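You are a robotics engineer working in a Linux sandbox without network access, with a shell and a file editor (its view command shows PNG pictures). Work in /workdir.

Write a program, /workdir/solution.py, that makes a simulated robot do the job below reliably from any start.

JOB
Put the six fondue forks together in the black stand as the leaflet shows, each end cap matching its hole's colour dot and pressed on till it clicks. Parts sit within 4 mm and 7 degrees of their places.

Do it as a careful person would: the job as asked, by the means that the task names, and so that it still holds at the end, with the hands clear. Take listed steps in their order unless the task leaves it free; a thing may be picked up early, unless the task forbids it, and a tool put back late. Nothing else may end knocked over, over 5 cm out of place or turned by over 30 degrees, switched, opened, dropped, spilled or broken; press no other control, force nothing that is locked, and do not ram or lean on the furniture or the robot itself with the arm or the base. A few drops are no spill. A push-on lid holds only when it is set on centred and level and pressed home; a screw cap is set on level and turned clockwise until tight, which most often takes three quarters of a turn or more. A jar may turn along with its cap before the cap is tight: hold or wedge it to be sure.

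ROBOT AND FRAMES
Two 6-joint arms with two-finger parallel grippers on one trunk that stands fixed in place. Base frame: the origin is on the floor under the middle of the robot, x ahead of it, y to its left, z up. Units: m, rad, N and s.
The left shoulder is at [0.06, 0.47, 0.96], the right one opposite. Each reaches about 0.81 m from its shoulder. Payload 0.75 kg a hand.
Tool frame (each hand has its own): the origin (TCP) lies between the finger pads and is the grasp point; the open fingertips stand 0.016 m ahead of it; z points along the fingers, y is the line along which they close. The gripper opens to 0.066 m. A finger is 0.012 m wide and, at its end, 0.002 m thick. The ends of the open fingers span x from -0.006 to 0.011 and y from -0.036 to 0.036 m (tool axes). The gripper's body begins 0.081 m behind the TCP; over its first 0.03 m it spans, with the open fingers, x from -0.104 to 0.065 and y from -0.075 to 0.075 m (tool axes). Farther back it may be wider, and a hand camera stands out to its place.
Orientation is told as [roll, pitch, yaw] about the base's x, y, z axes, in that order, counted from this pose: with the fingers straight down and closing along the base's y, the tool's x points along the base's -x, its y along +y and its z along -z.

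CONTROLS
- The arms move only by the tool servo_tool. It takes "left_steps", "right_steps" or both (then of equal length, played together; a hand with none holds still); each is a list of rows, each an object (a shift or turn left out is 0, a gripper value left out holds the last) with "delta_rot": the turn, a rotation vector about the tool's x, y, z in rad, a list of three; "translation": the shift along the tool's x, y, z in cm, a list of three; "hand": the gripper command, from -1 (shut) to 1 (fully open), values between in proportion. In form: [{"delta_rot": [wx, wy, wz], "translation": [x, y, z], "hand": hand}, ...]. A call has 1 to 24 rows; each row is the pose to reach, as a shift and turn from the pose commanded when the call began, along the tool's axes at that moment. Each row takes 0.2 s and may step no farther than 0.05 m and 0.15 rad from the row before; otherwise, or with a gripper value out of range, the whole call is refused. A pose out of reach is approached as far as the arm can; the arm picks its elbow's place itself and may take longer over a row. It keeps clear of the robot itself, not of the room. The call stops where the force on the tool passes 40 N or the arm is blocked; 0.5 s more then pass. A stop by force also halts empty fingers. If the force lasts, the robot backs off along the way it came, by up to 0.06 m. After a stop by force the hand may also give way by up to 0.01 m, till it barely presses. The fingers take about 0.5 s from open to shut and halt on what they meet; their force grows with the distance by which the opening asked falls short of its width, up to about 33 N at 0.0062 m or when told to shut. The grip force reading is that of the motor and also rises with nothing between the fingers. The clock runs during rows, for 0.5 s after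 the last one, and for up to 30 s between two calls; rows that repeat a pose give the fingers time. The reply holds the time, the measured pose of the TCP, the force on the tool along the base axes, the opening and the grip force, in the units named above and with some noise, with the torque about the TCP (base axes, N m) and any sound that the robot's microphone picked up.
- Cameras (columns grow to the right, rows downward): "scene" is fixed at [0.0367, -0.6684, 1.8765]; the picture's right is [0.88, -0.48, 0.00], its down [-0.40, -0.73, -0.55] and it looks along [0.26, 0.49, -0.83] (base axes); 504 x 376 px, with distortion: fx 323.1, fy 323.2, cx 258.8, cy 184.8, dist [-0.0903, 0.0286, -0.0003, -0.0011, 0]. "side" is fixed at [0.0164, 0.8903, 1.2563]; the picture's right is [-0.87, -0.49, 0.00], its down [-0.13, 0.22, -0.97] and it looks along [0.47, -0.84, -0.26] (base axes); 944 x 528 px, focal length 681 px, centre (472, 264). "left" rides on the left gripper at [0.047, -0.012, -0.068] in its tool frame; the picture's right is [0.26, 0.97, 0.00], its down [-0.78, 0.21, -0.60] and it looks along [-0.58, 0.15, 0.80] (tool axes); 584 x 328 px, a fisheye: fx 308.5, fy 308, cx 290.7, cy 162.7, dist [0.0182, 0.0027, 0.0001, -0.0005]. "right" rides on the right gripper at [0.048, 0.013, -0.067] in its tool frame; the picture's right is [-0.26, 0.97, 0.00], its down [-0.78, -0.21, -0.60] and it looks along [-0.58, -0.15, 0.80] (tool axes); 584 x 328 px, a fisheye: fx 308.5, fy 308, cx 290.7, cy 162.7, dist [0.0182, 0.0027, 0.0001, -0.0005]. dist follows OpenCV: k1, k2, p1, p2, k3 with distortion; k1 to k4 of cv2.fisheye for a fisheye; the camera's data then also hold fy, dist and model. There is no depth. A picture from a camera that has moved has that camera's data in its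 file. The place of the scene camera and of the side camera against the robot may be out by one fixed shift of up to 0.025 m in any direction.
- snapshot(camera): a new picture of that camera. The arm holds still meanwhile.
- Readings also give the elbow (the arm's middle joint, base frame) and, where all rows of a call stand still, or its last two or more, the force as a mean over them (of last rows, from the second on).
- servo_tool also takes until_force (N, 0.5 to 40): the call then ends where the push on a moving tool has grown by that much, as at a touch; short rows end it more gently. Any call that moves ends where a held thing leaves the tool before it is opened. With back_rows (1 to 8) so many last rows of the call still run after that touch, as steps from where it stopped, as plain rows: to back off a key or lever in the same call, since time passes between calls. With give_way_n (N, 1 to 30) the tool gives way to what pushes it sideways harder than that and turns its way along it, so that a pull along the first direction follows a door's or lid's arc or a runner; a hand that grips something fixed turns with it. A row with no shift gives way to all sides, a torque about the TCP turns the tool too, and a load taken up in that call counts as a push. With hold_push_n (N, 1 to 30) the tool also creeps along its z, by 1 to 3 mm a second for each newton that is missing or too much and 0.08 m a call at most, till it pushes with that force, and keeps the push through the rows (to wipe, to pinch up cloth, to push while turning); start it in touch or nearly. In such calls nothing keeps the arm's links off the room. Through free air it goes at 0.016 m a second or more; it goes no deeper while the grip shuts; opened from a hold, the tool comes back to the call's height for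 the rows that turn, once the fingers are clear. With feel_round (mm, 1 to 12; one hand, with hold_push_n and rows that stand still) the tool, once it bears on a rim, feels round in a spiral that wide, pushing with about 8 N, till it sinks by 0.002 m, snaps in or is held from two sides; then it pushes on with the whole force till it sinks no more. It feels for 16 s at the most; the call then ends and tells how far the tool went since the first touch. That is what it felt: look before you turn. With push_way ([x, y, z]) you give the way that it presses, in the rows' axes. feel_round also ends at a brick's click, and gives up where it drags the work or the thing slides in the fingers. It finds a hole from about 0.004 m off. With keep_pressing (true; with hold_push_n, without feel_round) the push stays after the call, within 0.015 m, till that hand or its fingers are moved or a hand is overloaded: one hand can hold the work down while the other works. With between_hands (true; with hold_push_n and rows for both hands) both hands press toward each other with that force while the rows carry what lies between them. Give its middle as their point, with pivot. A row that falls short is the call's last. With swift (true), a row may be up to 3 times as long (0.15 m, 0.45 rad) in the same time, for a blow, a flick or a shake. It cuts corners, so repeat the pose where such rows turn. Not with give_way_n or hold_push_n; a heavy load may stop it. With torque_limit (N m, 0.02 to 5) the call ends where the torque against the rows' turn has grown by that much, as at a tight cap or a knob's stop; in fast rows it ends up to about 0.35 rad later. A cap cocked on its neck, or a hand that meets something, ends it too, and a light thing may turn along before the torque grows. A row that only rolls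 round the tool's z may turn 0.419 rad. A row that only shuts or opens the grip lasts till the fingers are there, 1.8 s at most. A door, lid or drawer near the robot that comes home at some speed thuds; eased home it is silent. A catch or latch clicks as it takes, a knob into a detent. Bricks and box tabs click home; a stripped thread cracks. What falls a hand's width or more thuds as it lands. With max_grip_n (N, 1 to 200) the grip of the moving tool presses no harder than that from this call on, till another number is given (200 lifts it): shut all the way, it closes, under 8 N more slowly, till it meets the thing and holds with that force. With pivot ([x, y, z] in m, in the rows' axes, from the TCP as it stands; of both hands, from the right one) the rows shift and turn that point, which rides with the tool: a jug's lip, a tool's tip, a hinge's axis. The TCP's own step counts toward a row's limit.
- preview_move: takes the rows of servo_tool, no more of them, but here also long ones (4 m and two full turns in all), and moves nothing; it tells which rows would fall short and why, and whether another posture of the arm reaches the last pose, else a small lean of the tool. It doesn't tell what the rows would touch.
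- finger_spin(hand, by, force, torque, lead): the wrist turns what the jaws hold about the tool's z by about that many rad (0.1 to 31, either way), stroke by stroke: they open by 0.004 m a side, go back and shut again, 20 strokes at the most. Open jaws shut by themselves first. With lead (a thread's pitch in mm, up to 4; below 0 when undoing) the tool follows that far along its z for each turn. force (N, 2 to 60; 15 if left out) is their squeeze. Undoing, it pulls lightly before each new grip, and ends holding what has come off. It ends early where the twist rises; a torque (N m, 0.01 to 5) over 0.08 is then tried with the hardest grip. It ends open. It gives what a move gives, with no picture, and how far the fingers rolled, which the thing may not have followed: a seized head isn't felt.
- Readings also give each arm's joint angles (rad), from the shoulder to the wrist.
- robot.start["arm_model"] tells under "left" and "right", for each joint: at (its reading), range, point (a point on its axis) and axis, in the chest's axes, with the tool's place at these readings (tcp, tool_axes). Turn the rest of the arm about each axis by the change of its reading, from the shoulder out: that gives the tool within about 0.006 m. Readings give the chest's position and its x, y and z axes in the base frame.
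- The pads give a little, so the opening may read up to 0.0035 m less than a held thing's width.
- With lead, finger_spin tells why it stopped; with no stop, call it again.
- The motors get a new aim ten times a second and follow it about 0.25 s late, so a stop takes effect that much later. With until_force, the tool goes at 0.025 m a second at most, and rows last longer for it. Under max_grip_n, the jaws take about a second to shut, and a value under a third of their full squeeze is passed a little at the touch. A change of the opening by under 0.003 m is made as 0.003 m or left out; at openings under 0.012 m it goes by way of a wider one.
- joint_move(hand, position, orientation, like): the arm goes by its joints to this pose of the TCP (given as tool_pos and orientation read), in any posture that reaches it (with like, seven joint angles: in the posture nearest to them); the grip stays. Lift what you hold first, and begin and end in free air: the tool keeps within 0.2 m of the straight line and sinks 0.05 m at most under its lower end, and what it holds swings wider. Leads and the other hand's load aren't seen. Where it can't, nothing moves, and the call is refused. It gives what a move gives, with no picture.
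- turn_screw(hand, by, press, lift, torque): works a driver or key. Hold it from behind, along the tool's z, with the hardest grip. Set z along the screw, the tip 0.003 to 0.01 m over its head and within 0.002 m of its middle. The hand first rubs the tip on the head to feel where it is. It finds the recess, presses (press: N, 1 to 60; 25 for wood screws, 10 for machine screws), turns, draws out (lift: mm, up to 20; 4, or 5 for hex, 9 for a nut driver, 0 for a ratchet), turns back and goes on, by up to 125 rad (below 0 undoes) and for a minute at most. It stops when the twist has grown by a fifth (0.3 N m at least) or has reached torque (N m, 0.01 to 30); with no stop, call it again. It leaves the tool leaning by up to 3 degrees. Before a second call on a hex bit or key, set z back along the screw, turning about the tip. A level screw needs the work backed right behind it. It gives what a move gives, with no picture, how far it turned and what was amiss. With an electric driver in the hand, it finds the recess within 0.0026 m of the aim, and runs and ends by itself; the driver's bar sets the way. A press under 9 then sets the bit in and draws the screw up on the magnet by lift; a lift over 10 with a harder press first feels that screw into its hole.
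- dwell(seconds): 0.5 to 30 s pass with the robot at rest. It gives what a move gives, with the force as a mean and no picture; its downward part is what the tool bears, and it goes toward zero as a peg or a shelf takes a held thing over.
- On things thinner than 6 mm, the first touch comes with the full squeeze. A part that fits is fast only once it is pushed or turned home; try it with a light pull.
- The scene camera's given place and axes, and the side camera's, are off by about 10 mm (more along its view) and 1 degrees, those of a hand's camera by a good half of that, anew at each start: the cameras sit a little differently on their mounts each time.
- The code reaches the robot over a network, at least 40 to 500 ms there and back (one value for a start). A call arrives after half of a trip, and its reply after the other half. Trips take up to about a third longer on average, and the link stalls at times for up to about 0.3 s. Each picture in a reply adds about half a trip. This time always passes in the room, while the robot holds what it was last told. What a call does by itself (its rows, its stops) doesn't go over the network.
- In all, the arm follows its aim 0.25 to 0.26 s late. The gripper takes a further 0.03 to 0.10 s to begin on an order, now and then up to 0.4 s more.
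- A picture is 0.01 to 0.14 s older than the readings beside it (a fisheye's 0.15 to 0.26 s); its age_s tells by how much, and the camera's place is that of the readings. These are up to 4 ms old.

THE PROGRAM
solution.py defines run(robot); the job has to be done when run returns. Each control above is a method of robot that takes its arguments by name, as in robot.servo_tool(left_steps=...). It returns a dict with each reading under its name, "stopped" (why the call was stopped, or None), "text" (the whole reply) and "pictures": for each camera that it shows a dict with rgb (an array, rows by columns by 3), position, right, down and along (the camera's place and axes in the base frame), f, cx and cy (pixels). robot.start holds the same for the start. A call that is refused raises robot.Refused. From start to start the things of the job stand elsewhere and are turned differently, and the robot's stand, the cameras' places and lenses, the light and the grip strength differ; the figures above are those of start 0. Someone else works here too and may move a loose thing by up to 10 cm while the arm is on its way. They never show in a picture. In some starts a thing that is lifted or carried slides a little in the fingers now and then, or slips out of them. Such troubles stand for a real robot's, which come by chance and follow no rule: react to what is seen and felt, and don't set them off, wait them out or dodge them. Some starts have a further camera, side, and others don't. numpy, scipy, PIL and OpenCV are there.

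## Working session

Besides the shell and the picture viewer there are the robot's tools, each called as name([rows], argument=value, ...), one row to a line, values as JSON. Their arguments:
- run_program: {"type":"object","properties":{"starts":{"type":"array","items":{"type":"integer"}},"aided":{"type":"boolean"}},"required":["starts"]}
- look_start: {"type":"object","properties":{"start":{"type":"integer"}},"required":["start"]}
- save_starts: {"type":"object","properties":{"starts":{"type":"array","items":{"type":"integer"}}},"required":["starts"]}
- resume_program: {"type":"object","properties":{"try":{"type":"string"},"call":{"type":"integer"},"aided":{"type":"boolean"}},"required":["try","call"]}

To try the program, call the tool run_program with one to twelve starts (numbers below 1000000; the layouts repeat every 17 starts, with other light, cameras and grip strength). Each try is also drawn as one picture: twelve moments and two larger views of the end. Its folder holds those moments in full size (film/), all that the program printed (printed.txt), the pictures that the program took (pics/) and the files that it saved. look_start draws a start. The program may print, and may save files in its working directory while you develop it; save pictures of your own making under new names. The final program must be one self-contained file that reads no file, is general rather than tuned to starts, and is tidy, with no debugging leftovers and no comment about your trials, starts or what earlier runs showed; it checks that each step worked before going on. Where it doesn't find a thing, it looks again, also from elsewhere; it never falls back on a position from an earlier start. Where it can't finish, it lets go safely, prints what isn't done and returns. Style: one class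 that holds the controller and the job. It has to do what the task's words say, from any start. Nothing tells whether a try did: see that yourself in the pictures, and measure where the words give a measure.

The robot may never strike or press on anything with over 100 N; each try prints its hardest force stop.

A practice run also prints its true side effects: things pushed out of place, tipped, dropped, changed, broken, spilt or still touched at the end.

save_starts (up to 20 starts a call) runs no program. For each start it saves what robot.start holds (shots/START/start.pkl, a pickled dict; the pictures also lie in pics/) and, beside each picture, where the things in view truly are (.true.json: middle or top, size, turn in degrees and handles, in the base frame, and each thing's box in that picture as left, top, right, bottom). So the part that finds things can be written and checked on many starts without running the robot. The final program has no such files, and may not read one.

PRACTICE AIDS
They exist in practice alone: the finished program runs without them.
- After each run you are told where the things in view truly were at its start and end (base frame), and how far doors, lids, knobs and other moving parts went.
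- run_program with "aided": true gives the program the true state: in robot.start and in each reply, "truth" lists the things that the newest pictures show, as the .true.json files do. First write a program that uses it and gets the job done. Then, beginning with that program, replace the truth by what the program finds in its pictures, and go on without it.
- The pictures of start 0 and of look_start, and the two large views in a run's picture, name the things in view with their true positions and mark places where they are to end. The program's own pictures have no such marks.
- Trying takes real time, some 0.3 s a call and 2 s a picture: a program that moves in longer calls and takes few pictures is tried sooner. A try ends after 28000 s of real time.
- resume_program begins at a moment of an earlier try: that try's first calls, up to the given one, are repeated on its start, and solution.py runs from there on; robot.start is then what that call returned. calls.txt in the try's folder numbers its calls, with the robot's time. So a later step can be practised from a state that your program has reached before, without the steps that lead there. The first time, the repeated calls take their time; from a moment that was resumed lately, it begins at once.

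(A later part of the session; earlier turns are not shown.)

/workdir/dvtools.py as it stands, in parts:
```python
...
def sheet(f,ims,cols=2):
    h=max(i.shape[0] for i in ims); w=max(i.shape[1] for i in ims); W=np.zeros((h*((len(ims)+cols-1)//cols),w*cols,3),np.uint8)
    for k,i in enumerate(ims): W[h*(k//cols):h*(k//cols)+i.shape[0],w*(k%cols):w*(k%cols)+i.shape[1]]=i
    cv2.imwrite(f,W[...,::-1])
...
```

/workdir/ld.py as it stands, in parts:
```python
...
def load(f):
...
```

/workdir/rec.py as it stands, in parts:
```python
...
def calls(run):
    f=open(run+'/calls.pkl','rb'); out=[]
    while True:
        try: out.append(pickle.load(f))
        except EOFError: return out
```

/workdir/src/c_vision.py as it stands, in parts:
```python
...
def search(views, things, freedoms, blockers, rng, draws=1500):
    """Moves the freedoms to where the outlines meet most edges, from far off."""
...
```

run_program(starts=[106,107,108,109,110,111], aided=false)

```text
start 106: the program ran to its end; ended at 1596 s after 714 calls; force stops 0; side effects: none; picture: runs/021_start106/film.png
truly, at the start (base frame, m): fork stand middle [0.503, 0.176, 0.97], turned -89.0 degrees; fork stem middle [0.415, -0.03, 1.023], turned -88.0 degrees; fork handle middle [0.381, 0.284, 0.953], turned -90.0 degrees; fork stem middle [0.457, -0.028, 1.023], turned -88.0 degrees; fork handle middle [0.381, 0.242, 0.953], turned -90.0 degrees; fork stem middle [0.417, -0.07, 1.023], turned -88.0 degrees; fork handle middle [0.38, 0.2, 0.953], turned -90.0 degrees; fork stem middle [0.459, -0.068, 1.023], turned -88.0 degrees; fork handle middle [0.38, 0.158, 0.953], turned -90.0 degrees; fork stem middle [0.418, -0.11, 1.023], turned -88.0 degrees; fork handle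 middle [0.38, 0.116, 0.953], turned -90.0 degrees; fork stem middle [0.46, -0.108, 1.023], turned -88.0 degrees; fork handle middle [0.38, 0.074, 0.953], turned -90.0 degrees; end cap middle [0.346, 0.156, 0.92], turned -74.0 degrees; end cap middle [0.333, 0.062, 0.92], turned -52.0 degrees; end cap middle [0.33, 0.381, 0.908], turned 114.0 degrees
truly, at the end (base frame, m): fork stand middle [0.503, 0.176, 0.97], turned -89.0 degrees; fork stem middle [0.505, 0.071, 1.033], turned -77.0 degrees; fork handle middle [0.502, 0.281, 1.093], turned -31.0 degrees; fork stem middle [0.504, 0.155, 1.033], turned -76.0 degrees; fork handle middle [0.503, 0.24, 1.093], turned -6.0 degrees; fork stem middle [0.504, 0.113, 1.033], turned -72.0 degrees; fork handle middle [0.504, 0.198, 1.093], turned -101.0 degrees; fork stem middle [0.502, 0.281, 1.033], turned -62.0 degrees; fork handle middle [0.504, 0.155, 1.093], turned -101.0 degrees; fork stem middle [0.503, 0.24, 1.033], turned -59.0 degrees; fork handle middle [0.504, 0.113, 1.093], turned -94.0 degrees; fork stem middle [0.503, 0.197, 1.033], turned -34.0 degrees; fork handle middle [0.505, 0.072, 1.093], turned -94.0 degrees; end cap middle [0.502, 0.281, 1.143], turned 146.0 degrees; end cap middle [0.503, 0.24, 1.143], turned 64.0 degrees; end cap middle [0.503, 0.197, 1.143], turned -36.0 degrees
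All six forks are together and every cap has clicked.

start 107: the program ran to its end; ended at 1639 s after 691 calls; force stops 0; side effects: none; picture: runs/021_start107/film.png
truly, at the start (base frame, m): fork stand middle [0.514, 0.019, 0.97], turned -94.0 degrees; fork stem middle [0.363, -0.183, 1.023], turned -89.0 degrees; fork handle middle [0.384, 0.108, 0.953], turned -90.0 degrees; fork stem middle [0.405, -0.183, 1.023], turned -89.0 degrees; fork handle middle [0.385, 0.066, 0.953], turned -90.0 degrees; fork stem middle [0.363, -0.223, 1.023], turned -89.0 degrees; fork handle middle [0.385, 0.024, 0.953], turned -90.0 degrees; fork stem middle [0.405, -0.223, 1.023], turned -89.0 degrees; fork handle middle [0.385, -0.018, 0.953], turned -90.0 degrees; fork stem middle [0.363, -0.263, 1.023], turned -89.0 degrees; fork handle middle [0.385, -0.06, 0.953], turned -90.0 degrees; fork stem middle [0.405, -0.263, 1.023], turned -89.0 degrees; fork handle middle [0.386, -0.102, 0.953], turned -90.0 degrees; end cap middle [0.436, 0.0, 0.908], turned -106.0 degrees; end cap middle [0.292, -0.114, 0.908], turned -122.0 degrees; end cap middle [0.342, 0.207, 0.908], turned 106.0 degrees
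truly, at the end (base frame, m): fork stand middle [0.514, 0.019, 0.97], turned -94.0 degrees; fork stem middle [0.522, 0.124, 1.033], turned -24.0 degrees; fork handle middle [0.522, 0.124, 1.093], turned -64.0 degrees; fork stem middle [0.511, -0.044, 1.033], turned -45.0 degrees; fork handle middle [0.514, -0.002, 1.093], turned -86.0 degrees; fork stem middle [0.516, 0.041, 1.033], turned -39.0 degrees; fork handle middle [0.517, 0.04, 1.093], turned -72.0 degrees; fork stem middle [0.508, -0.085, 1.033], turned -58.0 degrees; fork handle middle [0.519, 0.082, 1.093], turned -34.0 degrees; fork stem middle [0.519, 0.082, 1.033], turned -39.0 degrees; fork handle middle [0.511, -0.044, 1.093], turned -56.0 degrees; fork stem middle [0.514, -0.002, 1.033], turned -57.0 degrees; fork handle middle [0.509, -0.085, 1.093], turned -48.0 degrees; end cap middle [0.522, 0.124, 1.143], turned -117.0 degrees; end cap middle [0.519, 0.082, 1.143], turned -109.0 degrees; end cap middle [0.516, 0.041, 1.143], turned 143.0 degrees
All six forks are together and every cap has clicked.

start 108: the program ran to its end; ended at 2089 s after 686 calls; force stops 0; side effects: none; picture: runs/021_start108/film.png
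truly, at the start (base frame, m): fork stand middle [0.574, 0.159, 0.97], turned -91.0 degrees; fork stem middle [0.402, -0.069, 1.023], turned -104.0 degrees; fork handle middle [0.445, 0.281, 0.953], turned -92.0 degrees; fork stem middle [0.443, -0.079, 1.023], turned -104.0 degrees; fork handle middle [0.443, 0.239, 0.953], turned -92.0 degrees; fork stem middle [0.393, -0.108, 1.023], turned -104.0 degrees; fork handle middle [0.442, 0.197, 0.953], turned -92.0 degrees; fork stem middle [0.433, -0.118, 1.023], turned -104.0 degrees; fork handle middle [0.44, 0.155, 0.953], turned -92.0 degrees; fork stem middle [0.383, -0.146, 1.023], turned -104.0 degrees; fork handle middle [0.439, 0.113, 0.953], turned -92.0 degrees; fork stem middle [0.424, -0.157, 1.023], turned -104.0 degrees; fork handle middle [0.438, 0.071, 0.953], turned -92.0 degrees; end cap middle [0.395, 0.157, 0.92], turned -92.0 degrees; end cap middle [0.56, -0.046, 0.908], turned 134.0 degrees; end cap middle [0.362, 0.339, 0.908], turned -44.0 degrees
truly, at the end (base frame, m): fork stand middle [0.574, 0.159, 0.97], turned -91.0 degrees; fork stem middle [0.573, 0.096, 1.033], turned -16.0 degrees; fork handle middle [0.443, 0.281, 0.953], turned -92.0 degrees; fork stem middle [0.549, 0.323, 0.91], turned -46.0 degrees; fork handle middle [0.442, 0.239, 0.953], turned -92.0 degrees; fork stem middle [0.574, 0.138, 1.033], turned -29.0 degrees; fork handle middle [0.441, 0.197, 0.953], turned -92.0 degrees; fork stem middle [0.575, 0.221, 1.033], turned -68.0 degrees; fork handle middle [0.44, 0.155, 0.953], turned -92.0 degrees; fork stem middle [0.574, 0.18, 1.033], turned -75.0 degrees; fork handle middle [0.439, 0.113, 0.953], turned -92.0 degrees; fork stem middle [0.575, 0.263, 1.033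], turned -48.0 degrees; fork handle middle [0.438, 0.071, 0.953], turned -92.0 degrees; end cap middle [0.394, 0.157, 0.92], turned -92.0 degrees; end cap middle [0.56, -0.046, 0.908], turned 134.0 degrees; end cap middle [0.362, 0.339, 0.908], turned -44.0 degrees
Trying again: a move was stopped: stopped in row 23 (left hand): the held thing left the tool; the commanded pose is now the measured one.
Trying again: a stem is not in the hand.
Trying again: a stem was not found.
Trying again: a stem was not found.
Trying again: no stem can be brought to its place.
Trying again: no stem can be brought to its place.
Trying again: no stem can be brought to its place.
Trying again: no stem can be brought to its place.
Trying again: no stem can be brought to its place.
Trying again: no stem can be brought to its place.
Trying again: no stem can be brought to its place.
Trying again: no stem can be brought to its place.
Not finished: no stem can be brought to its place.
Fork 1 lacks its handle, cap.
Fork 2 lacks its handle, cap.
Fork 3 lacks its handle, cap.
Fork 4 lacks its handle, cap.
Fork 5 lacks its handle, cap.
Fork 6 lacks its stem, handle, cap.

start 109: the program ran to its end; ended at 2448 s after 890 calls; force stops 0; side effects: none; picture: runs/021_start109/film.png
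truly, at the start (base frame, m): fork stand middle [0.505, 0.09, 0.97], turned -90.0 degrees; fork stem middle [0.396, -0.125, 1.023], turned -88.0 degrees; fork handle middle [0.38, 0.199, 0.953], turned -88.0 degrees; fork stem middle [0.438, -0.123, 1.023], turned -88.0 degrees; fork handle middle [0.382, 0.157, 0.953], turned -88.0 degrees; fork stem middle [0.397, -0.165, 1.023], turned -88.0 degrees; fork handle middle [0.384, 0.115, 0.953], turned -88.0 degrees; fork stem middle [0.439, -0.163, 1.023], turned -88.0 degrees; fork handle middle [0.386, 0.073, 0.953], turned -88.0 degrees; fork stem middle [0.399, -0.205, 1.023], turned -88.0 degrees; fork handle middle [0.387, 0.031, 0.953], turned -88.0 degrees; fork stem middle [0.441, -0.203, 1.023], turned -88.0 degrees; fork handle middle [0.389, -0.011, 0.953], turned -88.0 degrees; end cap middle [0.34, 0.071, 0.92], turned -88.0 degrees; end cap middle [0.499, -0.088, 0.908], turned 171.0 degrees; end cap middle [0.329, 0.231, 0.908], turned -133.0 degrees
truly, at the end (base frame, m): fork stand middle [0.505, 0.09, 0.97], turned -90.0 degrees; fork stem middle [0.505, -0.015, 1.033], turned -24.0 degrees; fork handle middle [0.506, 0.026, 1.093], turned -84.0 degrees; fork stem middle [0.505, 0.195, 1.033], turned -35.0 degrees; fork handle middle [0.506, 0.069, 1.093], turned -78.0 degrees; fork stem middle [0.505, 0.111, 1.033], turned -42.0 degrees; fork handle middle [0.505, 0.111, 1.093], turned -77.0 degrees; fork stem middle [0.505, 0.069, 1.033], turned -61.0 degrees; fork handle middle [0.506, 0.194, 1.093], turned -14.0 degrees; fork stem middle [0.505, 0.027, 1.033], turned -49.0 degrees; fork handle middle [0.505, 0.153, 1.093], turned -62.0 degrees; fork stem middle [0.505, 0.153, 1.033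], turned -51.0 degrees; fork handle middle [0.505, -0.016, 1.093], turned -44.0 degrees; end cap middle [0.505, 0.195, 1.143], turned -135.0 degrees; end cap middle [0.505, 0.153, 1.143], turned -128.0 degrees; end cap middle [0.505, 0.111, 1.143], turned -72.0 degrees
All six forks are together and every cap has clicked.

start 110: the program ran to its end; ended at 1828 s after 806 calls; force stops 0; side effects: none; picture: runs/021_start110/film.png
truly, at the start (base frame, m): fork stand middle [0.512, 0.166, 0.97], turned -96.0 degrees; fork stem middle [0.432, -0.065, 1.023], turned -74.0 degrees; fork handle middle [0.397, 0.265, 0.953], turned -90.0 degrees; fork stem middle [0.473, -0.054, 1.023], turned -74.0 degrees; fork handle middle [0.397, 0.223, 0.953], turned -90.0 degrees; fork stem middle [0.443, -0.103, 1.023], turned -74.0 degrees; fork handle middle [0.397, 0.181, 0.953], turned -90.0 degrees; fork stem middle [0.483, -0.092, 1.023], turned -74.0 degrees; fork handle middle [0.397, 0.139, 0.953], turned -90.0 degrees; fork stem middle [0.454, -0.142, 1.023], turned -74.0 degrees; fork handle middle [0.397, 0.097, 0.953], turned -90.0 degrees; fork stem middle [0.494, -0.131, 1.023], turned -74.0 degrees; fork handle middle [0.397, 0.055, 0.953], turned -90.0 degrees; end cap middle [0.435, 0.149, 0.908], turned -125.0 degrees; end cap middle [0.3, 0.073, 0.908], turned 67.0 degrees; end cap middle [0.341, 0.302, 0.908], turned 10.0 degrees
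truly, at the end (base frame, m): fork stand middle [0.512, 0.166, 0.97], turned -96.0 degrees; fork stem middle [0.505, 0.103, 1.033], turned -58.0 degrees; fork handle middle [0.52, 0.228, 1.093], turned -77.0 degrees; fork stem middle [0.523, 0.27, 1.033], turned -35.0 degrees; fork handle middle [0.515, 0.186, 1.093], turned -107.0 degrees; fork stem middle [0.519, 0.228, 1.033], turned -46.0 degrees; fork handle middle [0.511, 0.145, 1.093], turned -103.0 degrees; fork stem middle [0.515, 0.186, 1.033], turned -51.0 degrees; fork handle middle [0.502, 0.061, 1.093], turned -97.0 degrees; fork stem middle [0.511, 0.145, 1.033], turned -17.0 degrees; fork handle middle [0.505, 0.103, 1.093], turned -102.0 degrees; fork stem middle [0.502, 0.061, 1.033], turned -62.0 degrees; fork handle middle [0.523, 0.269, 1.093], turned -85.0 degrees; end cap middle [0.523, 0.27, 1.143], turned -168.0 degrees; end cap middle [0.519, 0.228, 1.143], turned 163.0 degrees; end cap middle [0.515, 0.186, 1.143], turned -123.0 degrees
All six forks are together and every cap has clicked.

start 111: the program ran to its end; ended at 1705 s after 677 calls; force stops 0; side effects: none; picture: runs/021_start111/film.png
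truly, at the start (base frame, m): fork stand middle [0.482, 0.001, 0.97], turned -87.0 degrees; fork stem middle [0.431, -0.254, 1.023], turned -81.0 degrees; fork handle middle [0.397, 0.115, 0.953], turned -90.0 degrees; fork stem middle [0.472, -0.248, 1.023], turned -81.0 degrees; fork handle middle [0.397, 0.073, 0.953], turned -90.0 degrees; fork stem middle [0.437, -0.293, 1.023], turned -81.0 degrees; fork handle middle [0.397, 0.031, 0.953], turned -90.0 degrees; fork stem middle [0.479, -0.287, 1.023], turned -81.0 degrees; fork handle middle [0.397, -0.011, 0.953], turned -90.0 degrees; fork stem middle [0.443, -0.333, 1.023], turned -81.0 degrees; fork handle middle [0.397, -0.053, 0.953], turned -90.0 degrees; fork stem middle [0.485, -0.327, 1.023], turned -81.0 degrees; fork handle middle [0.397, -0.095, 0.953], turned -90.0 degrees; end cap middle [0.351, -0.011, 0.92], turned -90.0 degrees; end cap middle [0.407, -0.153, 0.908], turned 37.0 degrees; end cap middle [0.307, 0.145, 0.908], turned -68.0 degrees
truly, at the end (base frame, m): fork stand middle [0.482, 0.001, 0.97], turned -87.0 degrees; fork stem middle [0.484, -0.02, 1.033], turned -14.0 degrees; fork handle middle [0.482, 0.021, 1.093], turned -75.0 degrees; fork stem middle [0.478, 0.106, 1.033], turned -4.0 degrees; fork handle middle [0.479, 0.064, 1.093], turned -75.0 degrees; fork stem middle [0.481, 0.022, 1.033], turned -49.0 degrees; fork handle middle [0.478, 0.105, 1.093], turned -84.0 degrees; fork stem middle [0.487, -0.103, 1.033], turned -28.0 degrees; fork handle middle [0.487, -0.103, 1.093], turned -73.0 degrees; fork stem middle [0.479, 0.065, 1.033], turned -41.0 degrees; fork handle middle [0.485, -0.062, 1.093], turned -65.0 degrees; fork stem middle [0.485, -0.062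, 1.033], turned -57.0 degrees; fork handle middle [0.484, -0.019, 1.093], turned -69.0 degrees; end cap middle [0.478, 0.106, 1.143], turned -107.0 degrees; end cap middle [0.479, 0.065, 1.143], turned 36.0 degrees; end cap middle [0.481, 0.022, 1.143], turned -126.0 degrees
Trying again: a cap is not where it should be.
All six forks are together and every cap has clicked.
```

View /workdir/runs/021_start108/film.png

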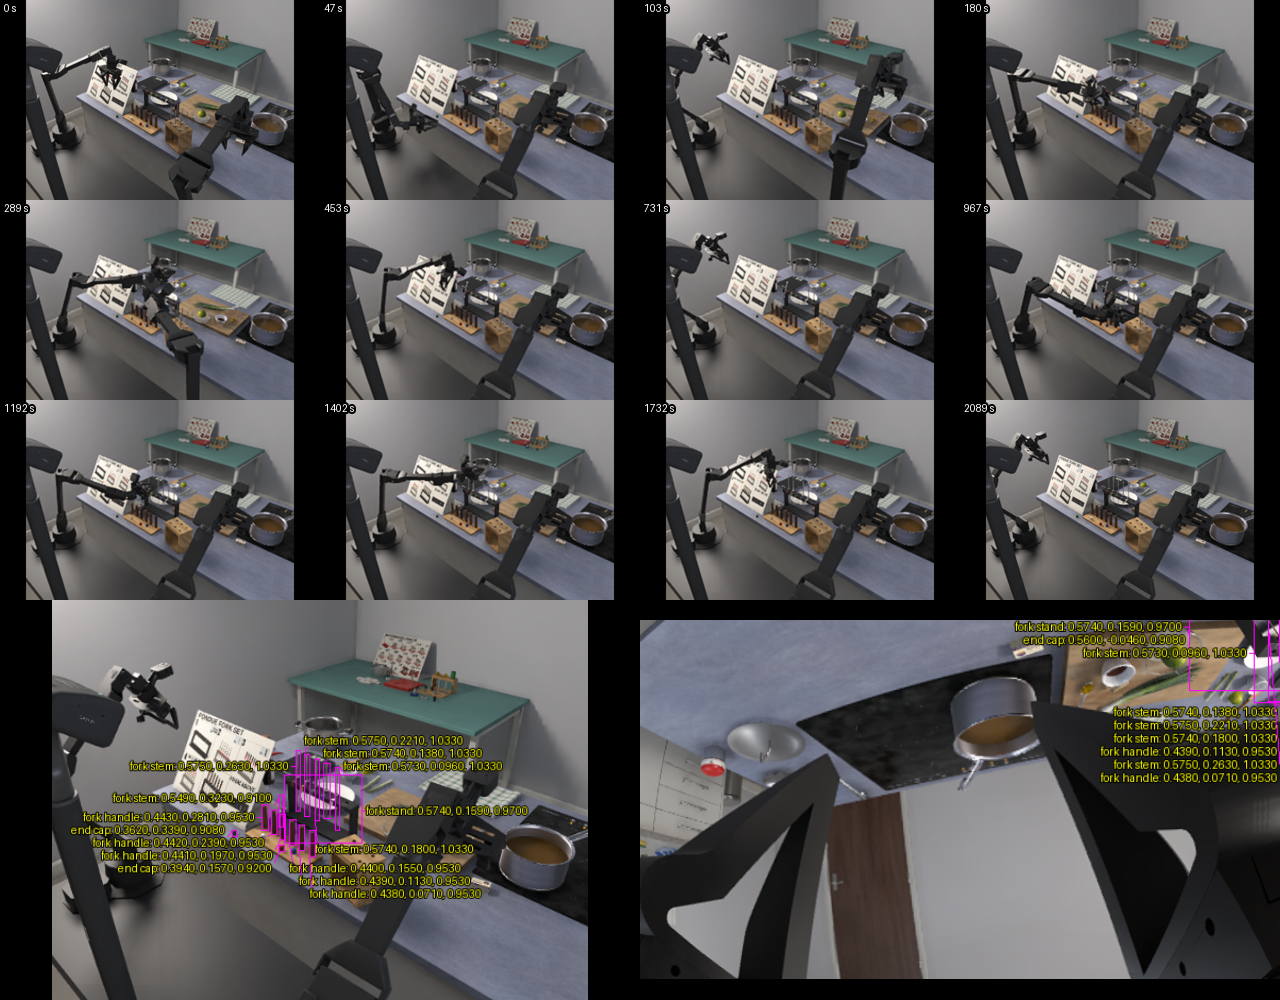

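```bash
cd /workdir && ls runs/021_start108 runs/021_start108/film; ls runs/021_start108/pics | wc -l; awk '{print $NF}' runs/021_start108/calls.txt | sort | uniq -c; grep -n -v -E "s (joint_move|servo_tool|dwell|snapshot)$" runs/021_start108/calls.txt | head; sed -n 100,200p runs/021_start108/calls.txt | awk '{printf "%s:%s%s ",$1,int($2),substr($4,1,2)}'
```

```text
runs/021_start108:
calls.txt
film
film.png
pics
printed.txt
solution.py

runs/021_start108/film:
00_0s.png
01_47s.png
02_103s.png
03_180s.png
04_289s.png
05_453s.png
06_731s.png
07_967s.png
08_1192s.png
09_1402s.png
10_1732s.png
11_2089s.png
316
    154 dwell
     41 joint_move
    337 servo_tool
    154 snapshot
100:285dw 101:285sn 102:288se 103:289jo 104:289jo 105:290jo 106:291jo 107:293se 108:298se 109:300se 110:302se 111:303se 112:306se 113:307dw 114:307sn 115:316se 116:317se 117:323se 118:326se 119:328dw 120:328sn 121:331se 122:332jo 123:333jo 124:334jo 125:334jo 126:336se 127:342se 128:342se 129:348se 130:351se 131:354se 132:356dw 133:356sn 134:362se 135:364se 136:365dw 137:365sn 138:367dw 139:367sn 140:370se 141:372se 142:376se 143:379se 144:380se 145:382se 146:384se 147:386dw 148:386sn 149:393se 150:394se 151:400se 152:403se 153:404jo 154:405dw 155:405sn 156:408se 157:409jo 158:410jo 159:412se 160:417se 161:418se 162:424se 163:429se 164:431se 165:432se 166:433jo 167:436se 168:441se 169:443se 170:444dw 171:444sn 172:451se 173:453dw 174:453sn 175:463se 176:465dw 177:465sn 178:478se 179:480dw 180:480sn 181:486se 182:487dw 183:487sn 184:503se 185:505dw 186:505sn 187:511se 188:512dw 189:512sn 190:530se 191:532dw 192:532sn 193:536se 194:538dw 195:538sn 196:557se 197:559dw 198:559sn 199:580se 200:581dw 
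```

```bash
cd /workdir && ls runs/021_start108/pics | grep png | sed -n 33,50p | tr '\n' ' '; python3 - <<'E'
import glob,json,cv2,numpy as np
from dvtools import sheet
F=sorted(f for f in glob.glob('runs/021_start108/pics/*.png'))
k=[i for i,f in enumerate(F) if int(f.split('/')[-1][:3])>=1]
import re
N=[int(re.search(r'/(\d+)_',f[-20:]).group(1)) for f in F]
print(N[30:48])
E
cat $(ls runs/021_start108/pics/*.json | sed -n 40p) | tr -d '\n ' | cut -c1-400
```

```text
173_left.png 183_left.png 191_left.png 208_left.png 212_left.png 215_left.png 219_left.png 222_left.png 226_left.png 229_left.png 233_left.png 236_left.png 239_left.png 243_left.png 246_left.png 249_left.png 253_left.png 259_right.png [166, 171, 173, 183, 191, 208, 212, 215, 219, 222, 226, 229, 233, 236, 239, 243, 246, 249]
{"position":[0.376,0.3294,1.1611],"right":[0.3617,0.9322,0.017],"down":[0.7252,-0.2926,0.6234],"along":[0.586,-0.2132,-0.7818],"f":308.5,"cx":290.7,"cy":162.7,"fy":308.0,"dist":[0.0182,0.0027,0.0001,-0.0005],"model":"fisheye","age_s":0.225}
```

```bash
cd /workdir && cat > pm.py <<'E'
import glob,re,json,cv2,numpy as np
from dvtools import sheet
def picmap(run):
    C=[int(l.split()[0]) for l in open('runs/%s/calls.txt'%run) if 'snapshot' in l]
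    F=sorted((f for f in glob.glob('runs/%s/pics/*.png'%run) if not re.search(r'/0+_',f)),key=lambda f:int(re.search(r'/(\d+)_[a-z]+\.png',f).group(1)))
    assert len(F)==len(C),(len(F),len(C)); return dict(zip(C,F))
def show(run,calls,cols=2,sc=1):
    M=picmap(run); ims=[]
    for c in calls:
        im=cv2.resize(cv2.imread(M[c])[...,::-1].copy(),None,fx=sc,fy=sc,interpolation=cv2.INTER_CUBIC); cv2.putText(im,str(c),(4,14),cv2.FONT_HERSHEY_SIMPLEX,.5,(0,255,0),1); ims.append(im)
    sheet('t.jpg',ims,cols)
E
python3 - <<'E'
from pm import *
M=picmap('021_start108'); print([(c,json.load(open(f[:-4]+'.json'))['position']) for c,f in M.items() if 150<c<200])
show('021_start108',[155,171,174,177,180,183])
E
```

```text
[(155, [0.3991, 0.0328, 1.0484]), (171, [0.3905, 0.3597, 1.2842]), (174, [0.3946, 0.3301, 1.1811]), (177, [0.4137, 0.1808, 1.1281]), (180, [0.2672, 0.7223, 1.123]), (183, [0.376, 0.3294, 1.1611]), (186, [0.369, 0.2892, 1.1002]), (189, [0.3411, 0.3012, 1.1478]), (192, [0.3357, 0.1029, 1.0672]), (195, [0.296, 0.1967, 1.1118]), (198, [0.2643, 0.0519, 1.1433])]
```

View /workdir/t.jpg

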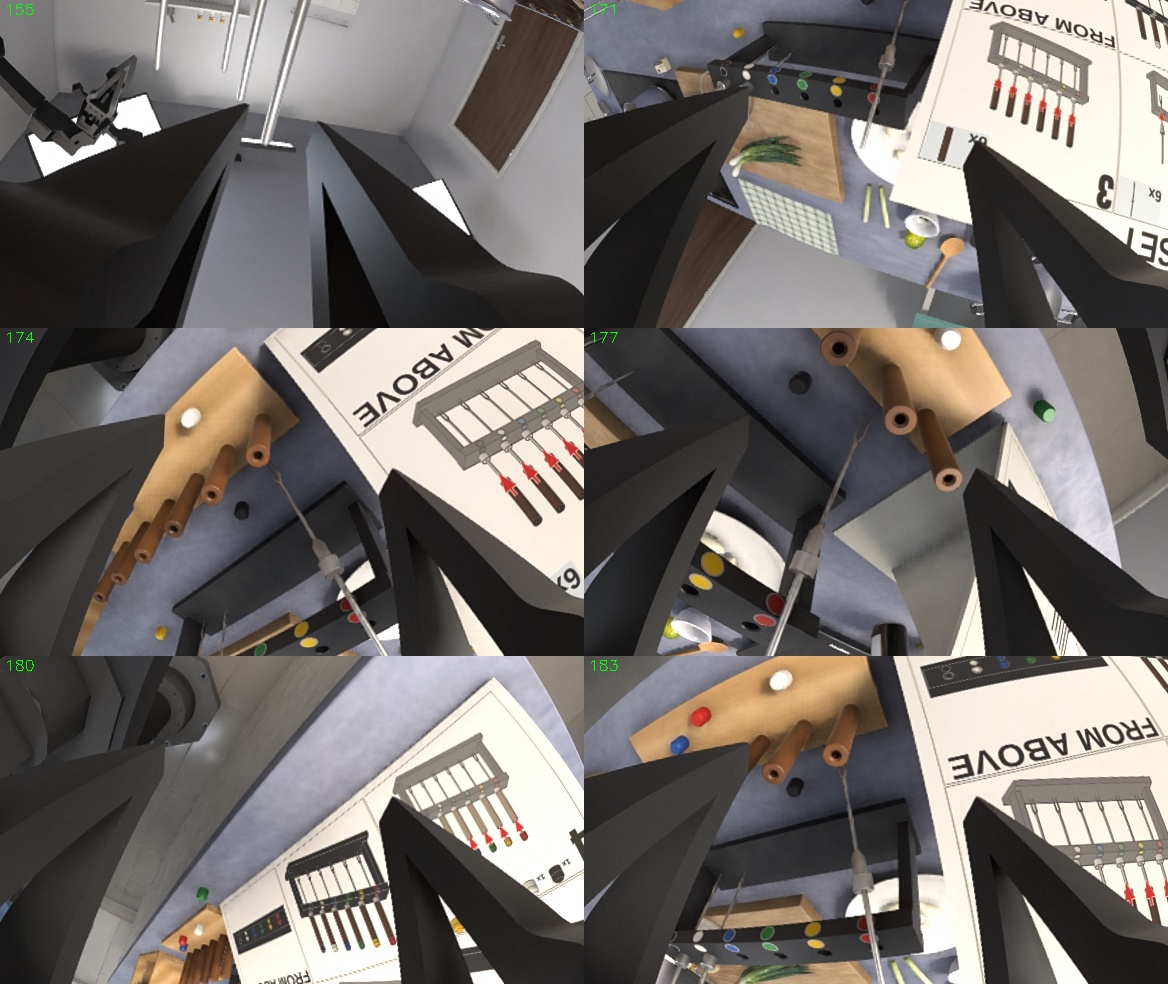

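```bash
cd /workdir; ls; wc -l src/*.py job.py; cmp job.py solution.py && echo same
```

```text
G.pkl
G1.0.pkl
G1.6.pkl
__pycache__
an1.py
an2.py
an3.py
an4.py
an5.py
dev.py
devjob.py
dv.py
dvtools.py
e1.py
e2.py
e3.py
ed.py
f1.py
f2.py
f3.py
f4.py
f5.py
f6.py
f7.py
fit0.py
geo.py
job.py
ld.py
mont.py
o1.txt
o2.txt
pics
pm.py
rec.py
runs
shots
slots
solution.py
src
start0
stub_drop.py
stub_full.py
t.jpg
t1.py
t10.py
t11.py
t12.py
t13.py
t14.py
t15.py
t16.py
t17.py
t18.py
t19.py
t2.py
t20.py
t21.py
t22.py
t23.py
t24.py
t25.py
t26.py
t27.py
t28.py
t29.py
t3.py
t30.py
t31.py
t32.py
t33.py
t34.py
t35.py
t36.py
t37.py
t38.py
t39.py
t4.py
t40.py
t41.py
t42.py
t5.py
t6.py
t7.py
t8.py
t9.py
t_list.py
v
   130 src/a_geometry.py
   196 src/b_shapes.py
   307 src/c_vision.py
   243 src/d_motion.py
   163 src/e_looking.py
   290 src/f_survey.py
   440 src/g_work.py
  1769 job.py
  3538 total
same
```

```bash
cd /workdir; cat src/a_geometry.py src/b_shapes.py
```

```text
"""Puts six fondue forks together in their stand: stems, then handles, then end caps.

Things are found by fitting their outlines to the edges in the hand cameras' pictures.
The arms are calibrated on the stand. While one hand holds a part over its place, the
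other hand's camera measures what is left of the offset.
"""
from itertools import product
from types import SimpleNamespace as Record

import cv2
import numpy as np
from numpy.linalg import inv, norm
from scipy.optimize import least_squares
from scipy.spatial import ConvexHull
from scipy.spatial.transform import Rotation

MM = 0.001
DEG = np.pi / 180
X, Y, Z = np.eye(3)
ZERO = np.zeros(3)


# ---------------------------------------------------------------- poses

def frame(at=ZERO, turn=ZERO):
    """Poses (4 x 4) from positions and rotation vectors."""
    at, turn = np.broadcast_arrays(np.asarray(at, float), np.asarray(turn, float))
    pose = np.tile(np.eye(4), at.shape[:-1] + (1, 1))
    matrices = Rotation.from_rotvec(turn.reshape(-1, 3).copy()).as_matrix()
    pose[..., :3, :3] = matrices.reshape(at.shape + (3,))
    pose[..., :3, 3] = at
    return pose


def turned(axis, angle):
    return frame(turn=np.multiply.outer(angle, axis))


def twist(pose):
    """Position and rotation vector of one pose."""
    return np.r_[pose[:3, 3], Rotation.from_matrix(pose[:3, :3]).as_rotvec()]


def place(pose):
    return pose[..., :3, 3]


def carry(pose, points):
    """Points given in a pose's axes, told in the axes in which the pose is given."""
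    if np.ndim(points) == 1:
        return pose[..., :3, :3] @ points + place(pose)
    return points @ np.swapaxes(pose[..., :3, :3], -1, -2) + place(pose)[..., None, :]


def unit(vectors):
    return vectors / (norm(vectors, axis=-1, keepdims=True) + 1e-12)


def swing(start, end):
    """The shortest rotation vector from one direction to another."""
    axis = np.cross(start, end)
    return unit(axis + 1e-9 * X) * np.arctan2(norm(axis), start @ end)


def about(point, turn=ZERO, shift=ZERO):
    """The motion that turns about a point and then shifts."""
    return frame(point + shift, turn) @ frame(-point)


# ---------------------------------------------------------------- arms

HANDS = ("left", "right")
OTHER = {"left": "right", "right": "left"}
SHOULDER = {"left": (0.06, 0.47, 0.96), "right": (0.06, -0.47, 0.96)}
READING_SIGN = {"left": np.array([-1, 1, 1, -1, 1, -1]), "right": np.ones(6)}
UPPER_ARM, ELBOW_CRANK, FOREARM, HAND = 0.30585, 0.1958, 0.3, 0.1997
CHAIN = ((Z, ZERO), (Y, ZERO),
         (Y, UPPER_ARM * (np.sin(ELBOW_CRANK) * X + np.cos(ELBOW_CRANK) * Z)),
         (Z, FOREARM * Z), (Y, ZERO), (Z, HAND * Z))
JOINT_LOW = np.array([-2.9, -1.7, ELBOW_CRANK + 0.36, -2.9, 0.16, -2.9])
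JOINT_HIGH = np.array([2.9, 1.17, 2.9, 2.9, 2.1, 2.9])
JOINT_FRICTION = np.array([5.5, 10, 9, 3, 2.5, 6]) * 1e-3
JOINT_SAG = np.array([0, 30, 33, 90, 45, 0]) * 1e-3
SHOULDER_SAG = 20e-3
JOINT_STIFFNESS = np.array([85, 235, 260, 62, 92, 20])
FINGERS_DOWN = turned(Y, np.pi)
FULL_OPENING = 0.066


def links(hand, joints):
    """The pose after each joint; the last one is the tool's."""
    pose, poses = frame(SHOULDER[hand]), []
    for index, (axis, ahead) in enumerate(CHAIN):
        pose = pose @ frame(ahead, joints[..., index, None] * axis)
        poses.append(pose)
    return poses


def tool_pose(hand, joints):
    return links(hand, joints)[-1]


def joints_for(hand, pose):
    """Joint angles for tool poses; out of reach, the elbow comes out straight."""
    x, y, z = np.moveaxis(carry(pose, -HAND * Z) - SHOULDER[hand], -1, 0)
    cosine = (x * x + y * y + z * z - UPPER_ARM ** 2 - FOREARM ** 2) / (2 * UPPER_ARM * FOREARM)
    bend = np.arccos(np.clip(cosine, -1, 1))
    pitch = np.arctan2(np.hypot(x, y), z) - np.arctan2(FOREARM * np.sin(bend),
                                                       UPPER_ARM + FOREARM * np.cos(bend))
    yaw = np.arctan2(y, x)
    wrist = turned(Y, -pitch - bend) @ turned(Z, -yaw) @ pose
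    return np.stack([yaw, pitch - ELBOW_CRANK, bend + ELBOW_CRANK,
                     np.arctan2(wrist[..., 1, 2], wrist[..., 0, 2]),
                     np.arccos(np.clip(wrist[..., 2, 2], -1, 1)),
                     np.arctan2(wrist[..., 2, 1], -wrist[..., 2, 0])], -1)


def levers(hand, joints, point):
    """How a point that rides with the tool moves with each joint (6 x 3)."""
    return np.array([np.cross(pose[:3, :3] @ axis, point - place(pose))
                     for pose, (axis, _) in zip(links(hand, joints), CHAIN)])


def sag(hand, joints):
    """How far each joint must be aimed past its place to bear the arm's weight."""
    poses = links(hand, joints)
    lift = JOINT_SAG * levers(hand, joints, carry(poses[-1], -HAND / 2 * Z))[:, 2]
    lift[1] += SHOULDER_SAG * levers(hand, joints, place(poses[2]))[1, 2]
    return lift


# ---------------------------------------------------------------- shapes (sizes in mm)
# An outline row holds a point, the line's direction there, the normals of the two faces
# that meet in it and, for the flank of a body round the z axis, its signed radius and taper.

def line(start, end, face_a=ZERO, face_b=ZERO, step=6):
    start, end = np.array(start, float), np.array(end, float)
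    count = max(2, round(norm(end - start) / step))
    points = start + np.outer((np.arange(count) + 0.5) / count, end - start)
    rest = np.r_[unit(end - start), face_a, face_b, 0, 0]
    return Record(outline=np.c_[points * MM, np.tile(rest, (count, 1))])


def flanks(low, high, radius, taper=0, step=4):
    rows = line(low * Z, high * Z, step=step).outline
    rows[:, 12], rows[:, 13] = radius * MM - taper * (rows[:, 2] - low * MM), taper
    return Record(outline=np.r_[rows, rows * np.where(np.arange(14) == 12, -1, 1)])


def ring(centre, radius, axis=Z, rim=False, count=12):
    angle = np.arange(count) * 2 * np.pi / count
    radial = np.outer(np.cos(angle), X) + np.outer(np.sin(angle), np.cross(axis, X))
    face = np.tile(axis, (count, 1))
    return Record(outline=np.c_[(np.array(centre) + radius * radial) * MM, np.cross(axis, radial),
                                face, radial if rim else face, np.zeros((count, 2))])


def hull(points):
    """A convex body that hides what is behind it."""
    points = np.array(points, float) * MM
    return Record(hulls=[np.unique(ConvexHull(points).equations.round(6), axis=0)])


def prism(centre, size, rounding=0):
    """A box, with its upright edges rounded, that the arms keep clear of."""
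    return Record(prisms=[np.r_[centre, np.array(size) / 2, rounding] * MM])


def shape(*pieces):
    outlines = [piece.outline for piece in pieces if hasattr(piece, "outline")]
    return Record(outline=np.vstack([np.zeros((0, 14))] + outlines),
                  hulls=sum((getattr(piece, "hulls", []) for piece in pieces), []),
                  prisms=sum((getattr(piece, "prisms", []) for piece in pieces), []))


def corners(centre, size):
    return np.array(list(product((-0.5, 0.5), repeat=3))) * size + centre


def box(centre, size, step=8):
    half, edges = np.array(size) / 2, []
    for (along, a, b), i, j in product(((X, Y, Z), (Y, Z, X), (Z, X, Y)), (-1, 1), (-1, 1)):
        middle = centre + half * (i * a + j * b)
        edges.append(line(middle - half * along, middle + half * along, i * a, j * b, step=step))
    return shape(*edges, hull(corners(centre, size)), prism(centre, size))


def rod(low, high, radius, step=4):
    octagon = ring(ZERO, radius, count=8).outline[:, :3] / MM
    return shape(flanks(low, high, radius, step=step), hull(np.r_[octagon + low * Z, octagon + high * Z]),
                 prism((low + high) / 2 * Z, (2 * radius, 2 * radius, high - low), radius))


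COUNTER_TOP = 0.9
PITCH = 42
ROW = (np.arange(6) - 2.5) * PITCH
STAND_HOLES = np.array([(x, 0, 140) for x in ROW])
STAND_DOTS = STAND_HOLES - 14.7 * Y
STAND_FRONT_DOTS = STAND_HOLES - 22.8 * Y - 8.2 * Z
RACK_HOLES = np.array([(x, y, 130.3) for x in (-40, 0, 40) for y in (-21, 21)])
BOARD_SPOTS = np.array([(x, 22.5, 12) for x in ROW])

STAND = shape(box((0, 0, 7), (279.6, 68.2, 14)), box((0, 0, 132.3), (276, 45.5, 15.4)),
              *(box((x, 0, 69.3), (10.8, 28, 110.6)) for x in (-131.7, 131.7)),
              *(ring(hole, 5.2, count=8) for hole in STAND_HOLES),
              *(ring(dot, 7) for dot in STAND_DOTS),
              *(ring(dot, 7, -Y) for dot in STAND_FRONT_DOTS))
RACK = shape(box((0, 0, 3.5), (131.6, 83.5, 7)), box((0, 0, 122.2), (131.6, 83.5, 16.2)),
             *(box((x, 0, 60.5), (10.5, 83.5, 107)) for x in (-60.55, 60.55)))
BOARD = shape(box((0, 0, 6), (259.6, 84.2, 12)), *(prism(spot + 9 * Z, (4, 4, 18), 2) for spot in BOARD_SPOTS))
LEAFLET_LEAN = -30 * DEG
LEAFLET_CORNERS = [(0, 0, 0), (0, 0, 308), (-424, 0, 308), (-424, 0, 0)]
LEAFLET = shape(*(line(LEAFLET_CORNERS[i - 1], LEAFLET_CORNERS[i], step=12) for i in range(4)),
                hull(corners((-212, 2, 154), (424, 3, 308))), prism((-212, 30, 154), (430, 66, 314)))
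STEM = shape(rod(11.3, 103, 2.1), rod(0, 11.3, 7.45, 3), rod(-18, 0, 3.5), rod(-95, -18, 1.5),
             ring(11.3 * Z, 7.45, Z, True), ring(ZERO, 7.45, -Z, True),
             line(103 * Z - X, 103 * Z + X), prism(-106 * Z, (7, 7, 22), 3.5))
HANDLE = shape(rod(0, 82, 7.3), ring(82 * Z, 7.3, Z, True, 16), ring(ZERO, 7.3, -Z, True, 16))
CAP = shape(rod(0, 13, 7.4, 2.2), flanks(13, 16, 7.4, 0.6, 1), ring(16 * Z, 5.6, Z, True, 16),
            ring(ZERO, 7.4, -Z, True, 16), ring(ZERO, 3.6, -Z, count=8), prism(14.5 * Z, (14, 14, 3), 7))


# One finger, in the tool's axes, with y counted outward from the pad.
FINGER = shape(
    line((9, -0.1, 14.7), (-1.5, -0.2, 14.7), step=1.5),
    *(line(start, end, step=3) for start, end in (
        ((9, -0.1, 14.7), (10.15, 1.13, 4.7)), ((10.15, 1.13, 4.7), (17.63, 5.48, -35.3)),
        ((-1.5, -0.2, 14.7), (-5.14, 0.82, 4.8)), ((-5.14, 0.82, 4.8), (-19.94, 4.86, -37.3)),
        ((8.2, 1.9, 14.7), (17.21, 21.39, -30.3)), ((1.91, 1.82, -3.2), (9.79, 5.81, -43.3)),
        ((1.91, 1.82, -3.2), (-10.62, 5.28, -37.3)))),
    hull([(x, y, 15.2) for x in (-2, 9.5) for y in (-0.3, 2.4)]
         + [(x, y, -43) for x in (-23, 19.7) for y in (5.6, 27.5)]),
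    hull([(x, y, z) for x, z in ((-23, -41), (19, -37), (29, -45), (32, -57), (24, -78), (-23, -78))
          for y in (6, 33)]))
GRIPPER = shape(hull(corners((0, 0, -93), (44, 150, 26))), hull(corners((0, 0, -170), (64, 64, 130))),
                hull(corners((-65, 0, -110), (80, 44, 44))))
# The hand camera's housing and bracket, in the camera's axes.
CAMERA = shape(hull(np.r_[corners((0, 0, -11), (24, 24, 20)), corners((0, 38, -12), (12, 4, 12))]))
# Balls (x, y, z, radius) that stand in for the hand when room is checked.
FINGER_BALLS = MM * np.array(
    [(x, 1 + 0.27 * back, 15 - back, 1.2 + 0.16 * back) for back in (1, 6, 12, 20, 30, 42)
     for x in np.linspace(-0.7 - 0.24 * back, 8.2 + 0.06 * back, 3)]
    + [(x, 20, z, 19) for x in (-6, 17) for z in (-50, -68)])
GRIPPER_BALLS = MM * np.array(
    [(0, y, -93, 26) for y in (-54, -20, 20, 54)] + [(47, y, -84, 20) for y in (-10, 10)]
    + [(-80, 0, -108, 32), (-45, 0, -118, 22), (0, 0, -130, 42), (0, 0, -165, 45), (0, 0, -200, 48)])
FOREARM_BALLS = MM * np.array([(0, 0, z, 48) for z in range(0, 300, 50)])

# The counter with the cooking things at its back, and the room over it while unexplored.
KITCHEN = shape(prism((500, 0, 450), (2000, 3000, 900)), prism((830, 0, 950), (400, 3000, 140)),
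                prism((650, -950, 950), (600, 800, 200)))
UNEXPLORED = shape(prism((860, 0, 1050), (1000, 1800, 360)), prism((800, 0, 950), (1050, 1800, 200)))
JUICER = shape(prism((0, 0, 44), (136, 136, 88), 68), prism((25, -100, 32), (80, 80, 64), 40),
               prism((112, 0, 11), (304, 430, 22)))
LIME_HEIGHT = 62 * MM
CAP_LEVEL = shape(prism((760, 0, 900), (1000, 1800, 58)))


PAD = np.array([3.5, 0, 8.5]) * MM
UNDERSIDE, UNDERSIDE_SLOPE = np.array([11.5, 0, -2]) * MM, 10.6 * DEG
STAND_OFF = 45 * MM
HOVER = 15 * MM
TIGHT = 0.06
YAWS = turned(Z, np.arange(0, 360, 6) * DEG)


def grip(along, steepest=75, back=0, aside=0, play=15, worth=1):
    """A way to hold a part: tool poses in the part's axes, by tilt and by turn about its axis.
    The pads lie this far along the axis, drawn back and aside, and open by play more than its width."""
    tilts = turned(Y, (90 + np.arange(0, steepest + 1, 7.5)) * DEG)[:, None]
    poses = frame(along * MM * Z) @ YAWS @ tilts @ frame(-PAD - (aside * X + back * Z) * MM)
    return Record(poses=poses, play=play * MM, worth=worth)


# How each kind of part is handled. seat: where it ends, along the stem from the stand's top;
# end, middle: its leading end and its middle along its own axis; depth: how far it goes on
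# or in; bite: from how far on it counts as entered; play: how far off centre it may start;
# width: its thickness where it is held; lift: how far it is first raised; turns: directions
# tried for it lying; stops: places on the board where it may be stood for a while;
# swatch: points at which its colour is read.
PARTS = {
    "stem": Record(shape=STEM, seat=0, end=-117 * MM, middle=-7 * MM, depth=117 * MM, bite=5 * MM,
                   play=1 * MM, width=4.2 * MM, lift=130 * MM, turns=72,
                   grips=[grip(50), grip(70), grip(88), grip(40, back=4, worth=0.25)]),
    "handle": Record(shape=HANDLE, seat=11.3 * MM, end=0, middle=41 * MM, depth=91.7 * MM, bite=5 * MM,
                     play=0.6 * MM, width=15 * MM, lift=35 * MM, turns=36, stops=BOARD_SPOTS - 14 * Y,
                     swatch=np.vstack([corners(z * Z, (6, 6, 10)) for z in (20, 41, 62)]),
                     grips=[grip(45), grip(60), grip(72), grip(50, back=4, worth=0.25)]),
    "cap": Record(shape=CAP, seat=94.3 * MM, end=0, middle=8 * MM, depth=8.7 * MM, bite=3 * MM,
                  play=0.6 * MM, width=15 * MM, lift=18 * MM, turns=24, stops=BOARD_SPOTS - 38 * Y,
                  swatch=corners(8 * Z, (6, 6, 6)),
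                  grips=[grip(9, 135), grip(11.5, 135), grip(8, 135, back=4, play=11, worth=0.25),
                         *(grip(11.5, 135, 3, aside, 9, 0.15) for aside in (-2, 2))]),
}


def stances(kind):
    """How a part may rest over a point of a level top: upright first, then lying."""
    yaws = np.arange(PARTS[kind].turns) * 2 * np.pi / PARTS[kind].turns
    lying = frame(7.3 * MM * Z, np.outer(yaws, Z)) @ turned(Y, np.pi / 2) @ frame(-PARTS[kind].middle * Z)
    return lying if kind == "stem" else np.r_[[frame()], lying]


def middle_of(part):
    return carry(part.pose, PARTS[part.kind].middle * Z)


def is_lying(part):
    return abs(part.pose[2, 2]) < 0.7


def distance_to(thing, points, within=0.075):
    """Signed distance from points to a thing's prisms; 1 for points well away from it."""
    prisms, local = np.array(thing.shape.prisms), carry(inv(thing.pose), points)
    near = ((local > (prisms[:, :3] - prisms[:, 3:6]).min(0) - within)
            & (local < (prisms[:, :3] + prisms[:, 3:6]).max(0) + within)).all(-1)
    (x, y, z), nearest, result = local[near].T, 1.0, np.ones(near.shape)
    for cx, cy, cz, hx, hy, hz, rounding in prisms if near.any() else ():
        a, b, c = abs(x - cx) - hx + rounding, abs(y - cy) - hy + rounding, abs(z - cz) - hz
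        for other, less in ((b, rounding), (c, 0)):
            outside = np.sqrt(np.maximum(a, 0) ** 2 + np.maximum(other, 0) ** 2)
            a = outside + np.minimum(np.maximum(a, other), 0) - less
        nearest = np.minimum(nearest, a)
    result[near] = nearest
    return result
```

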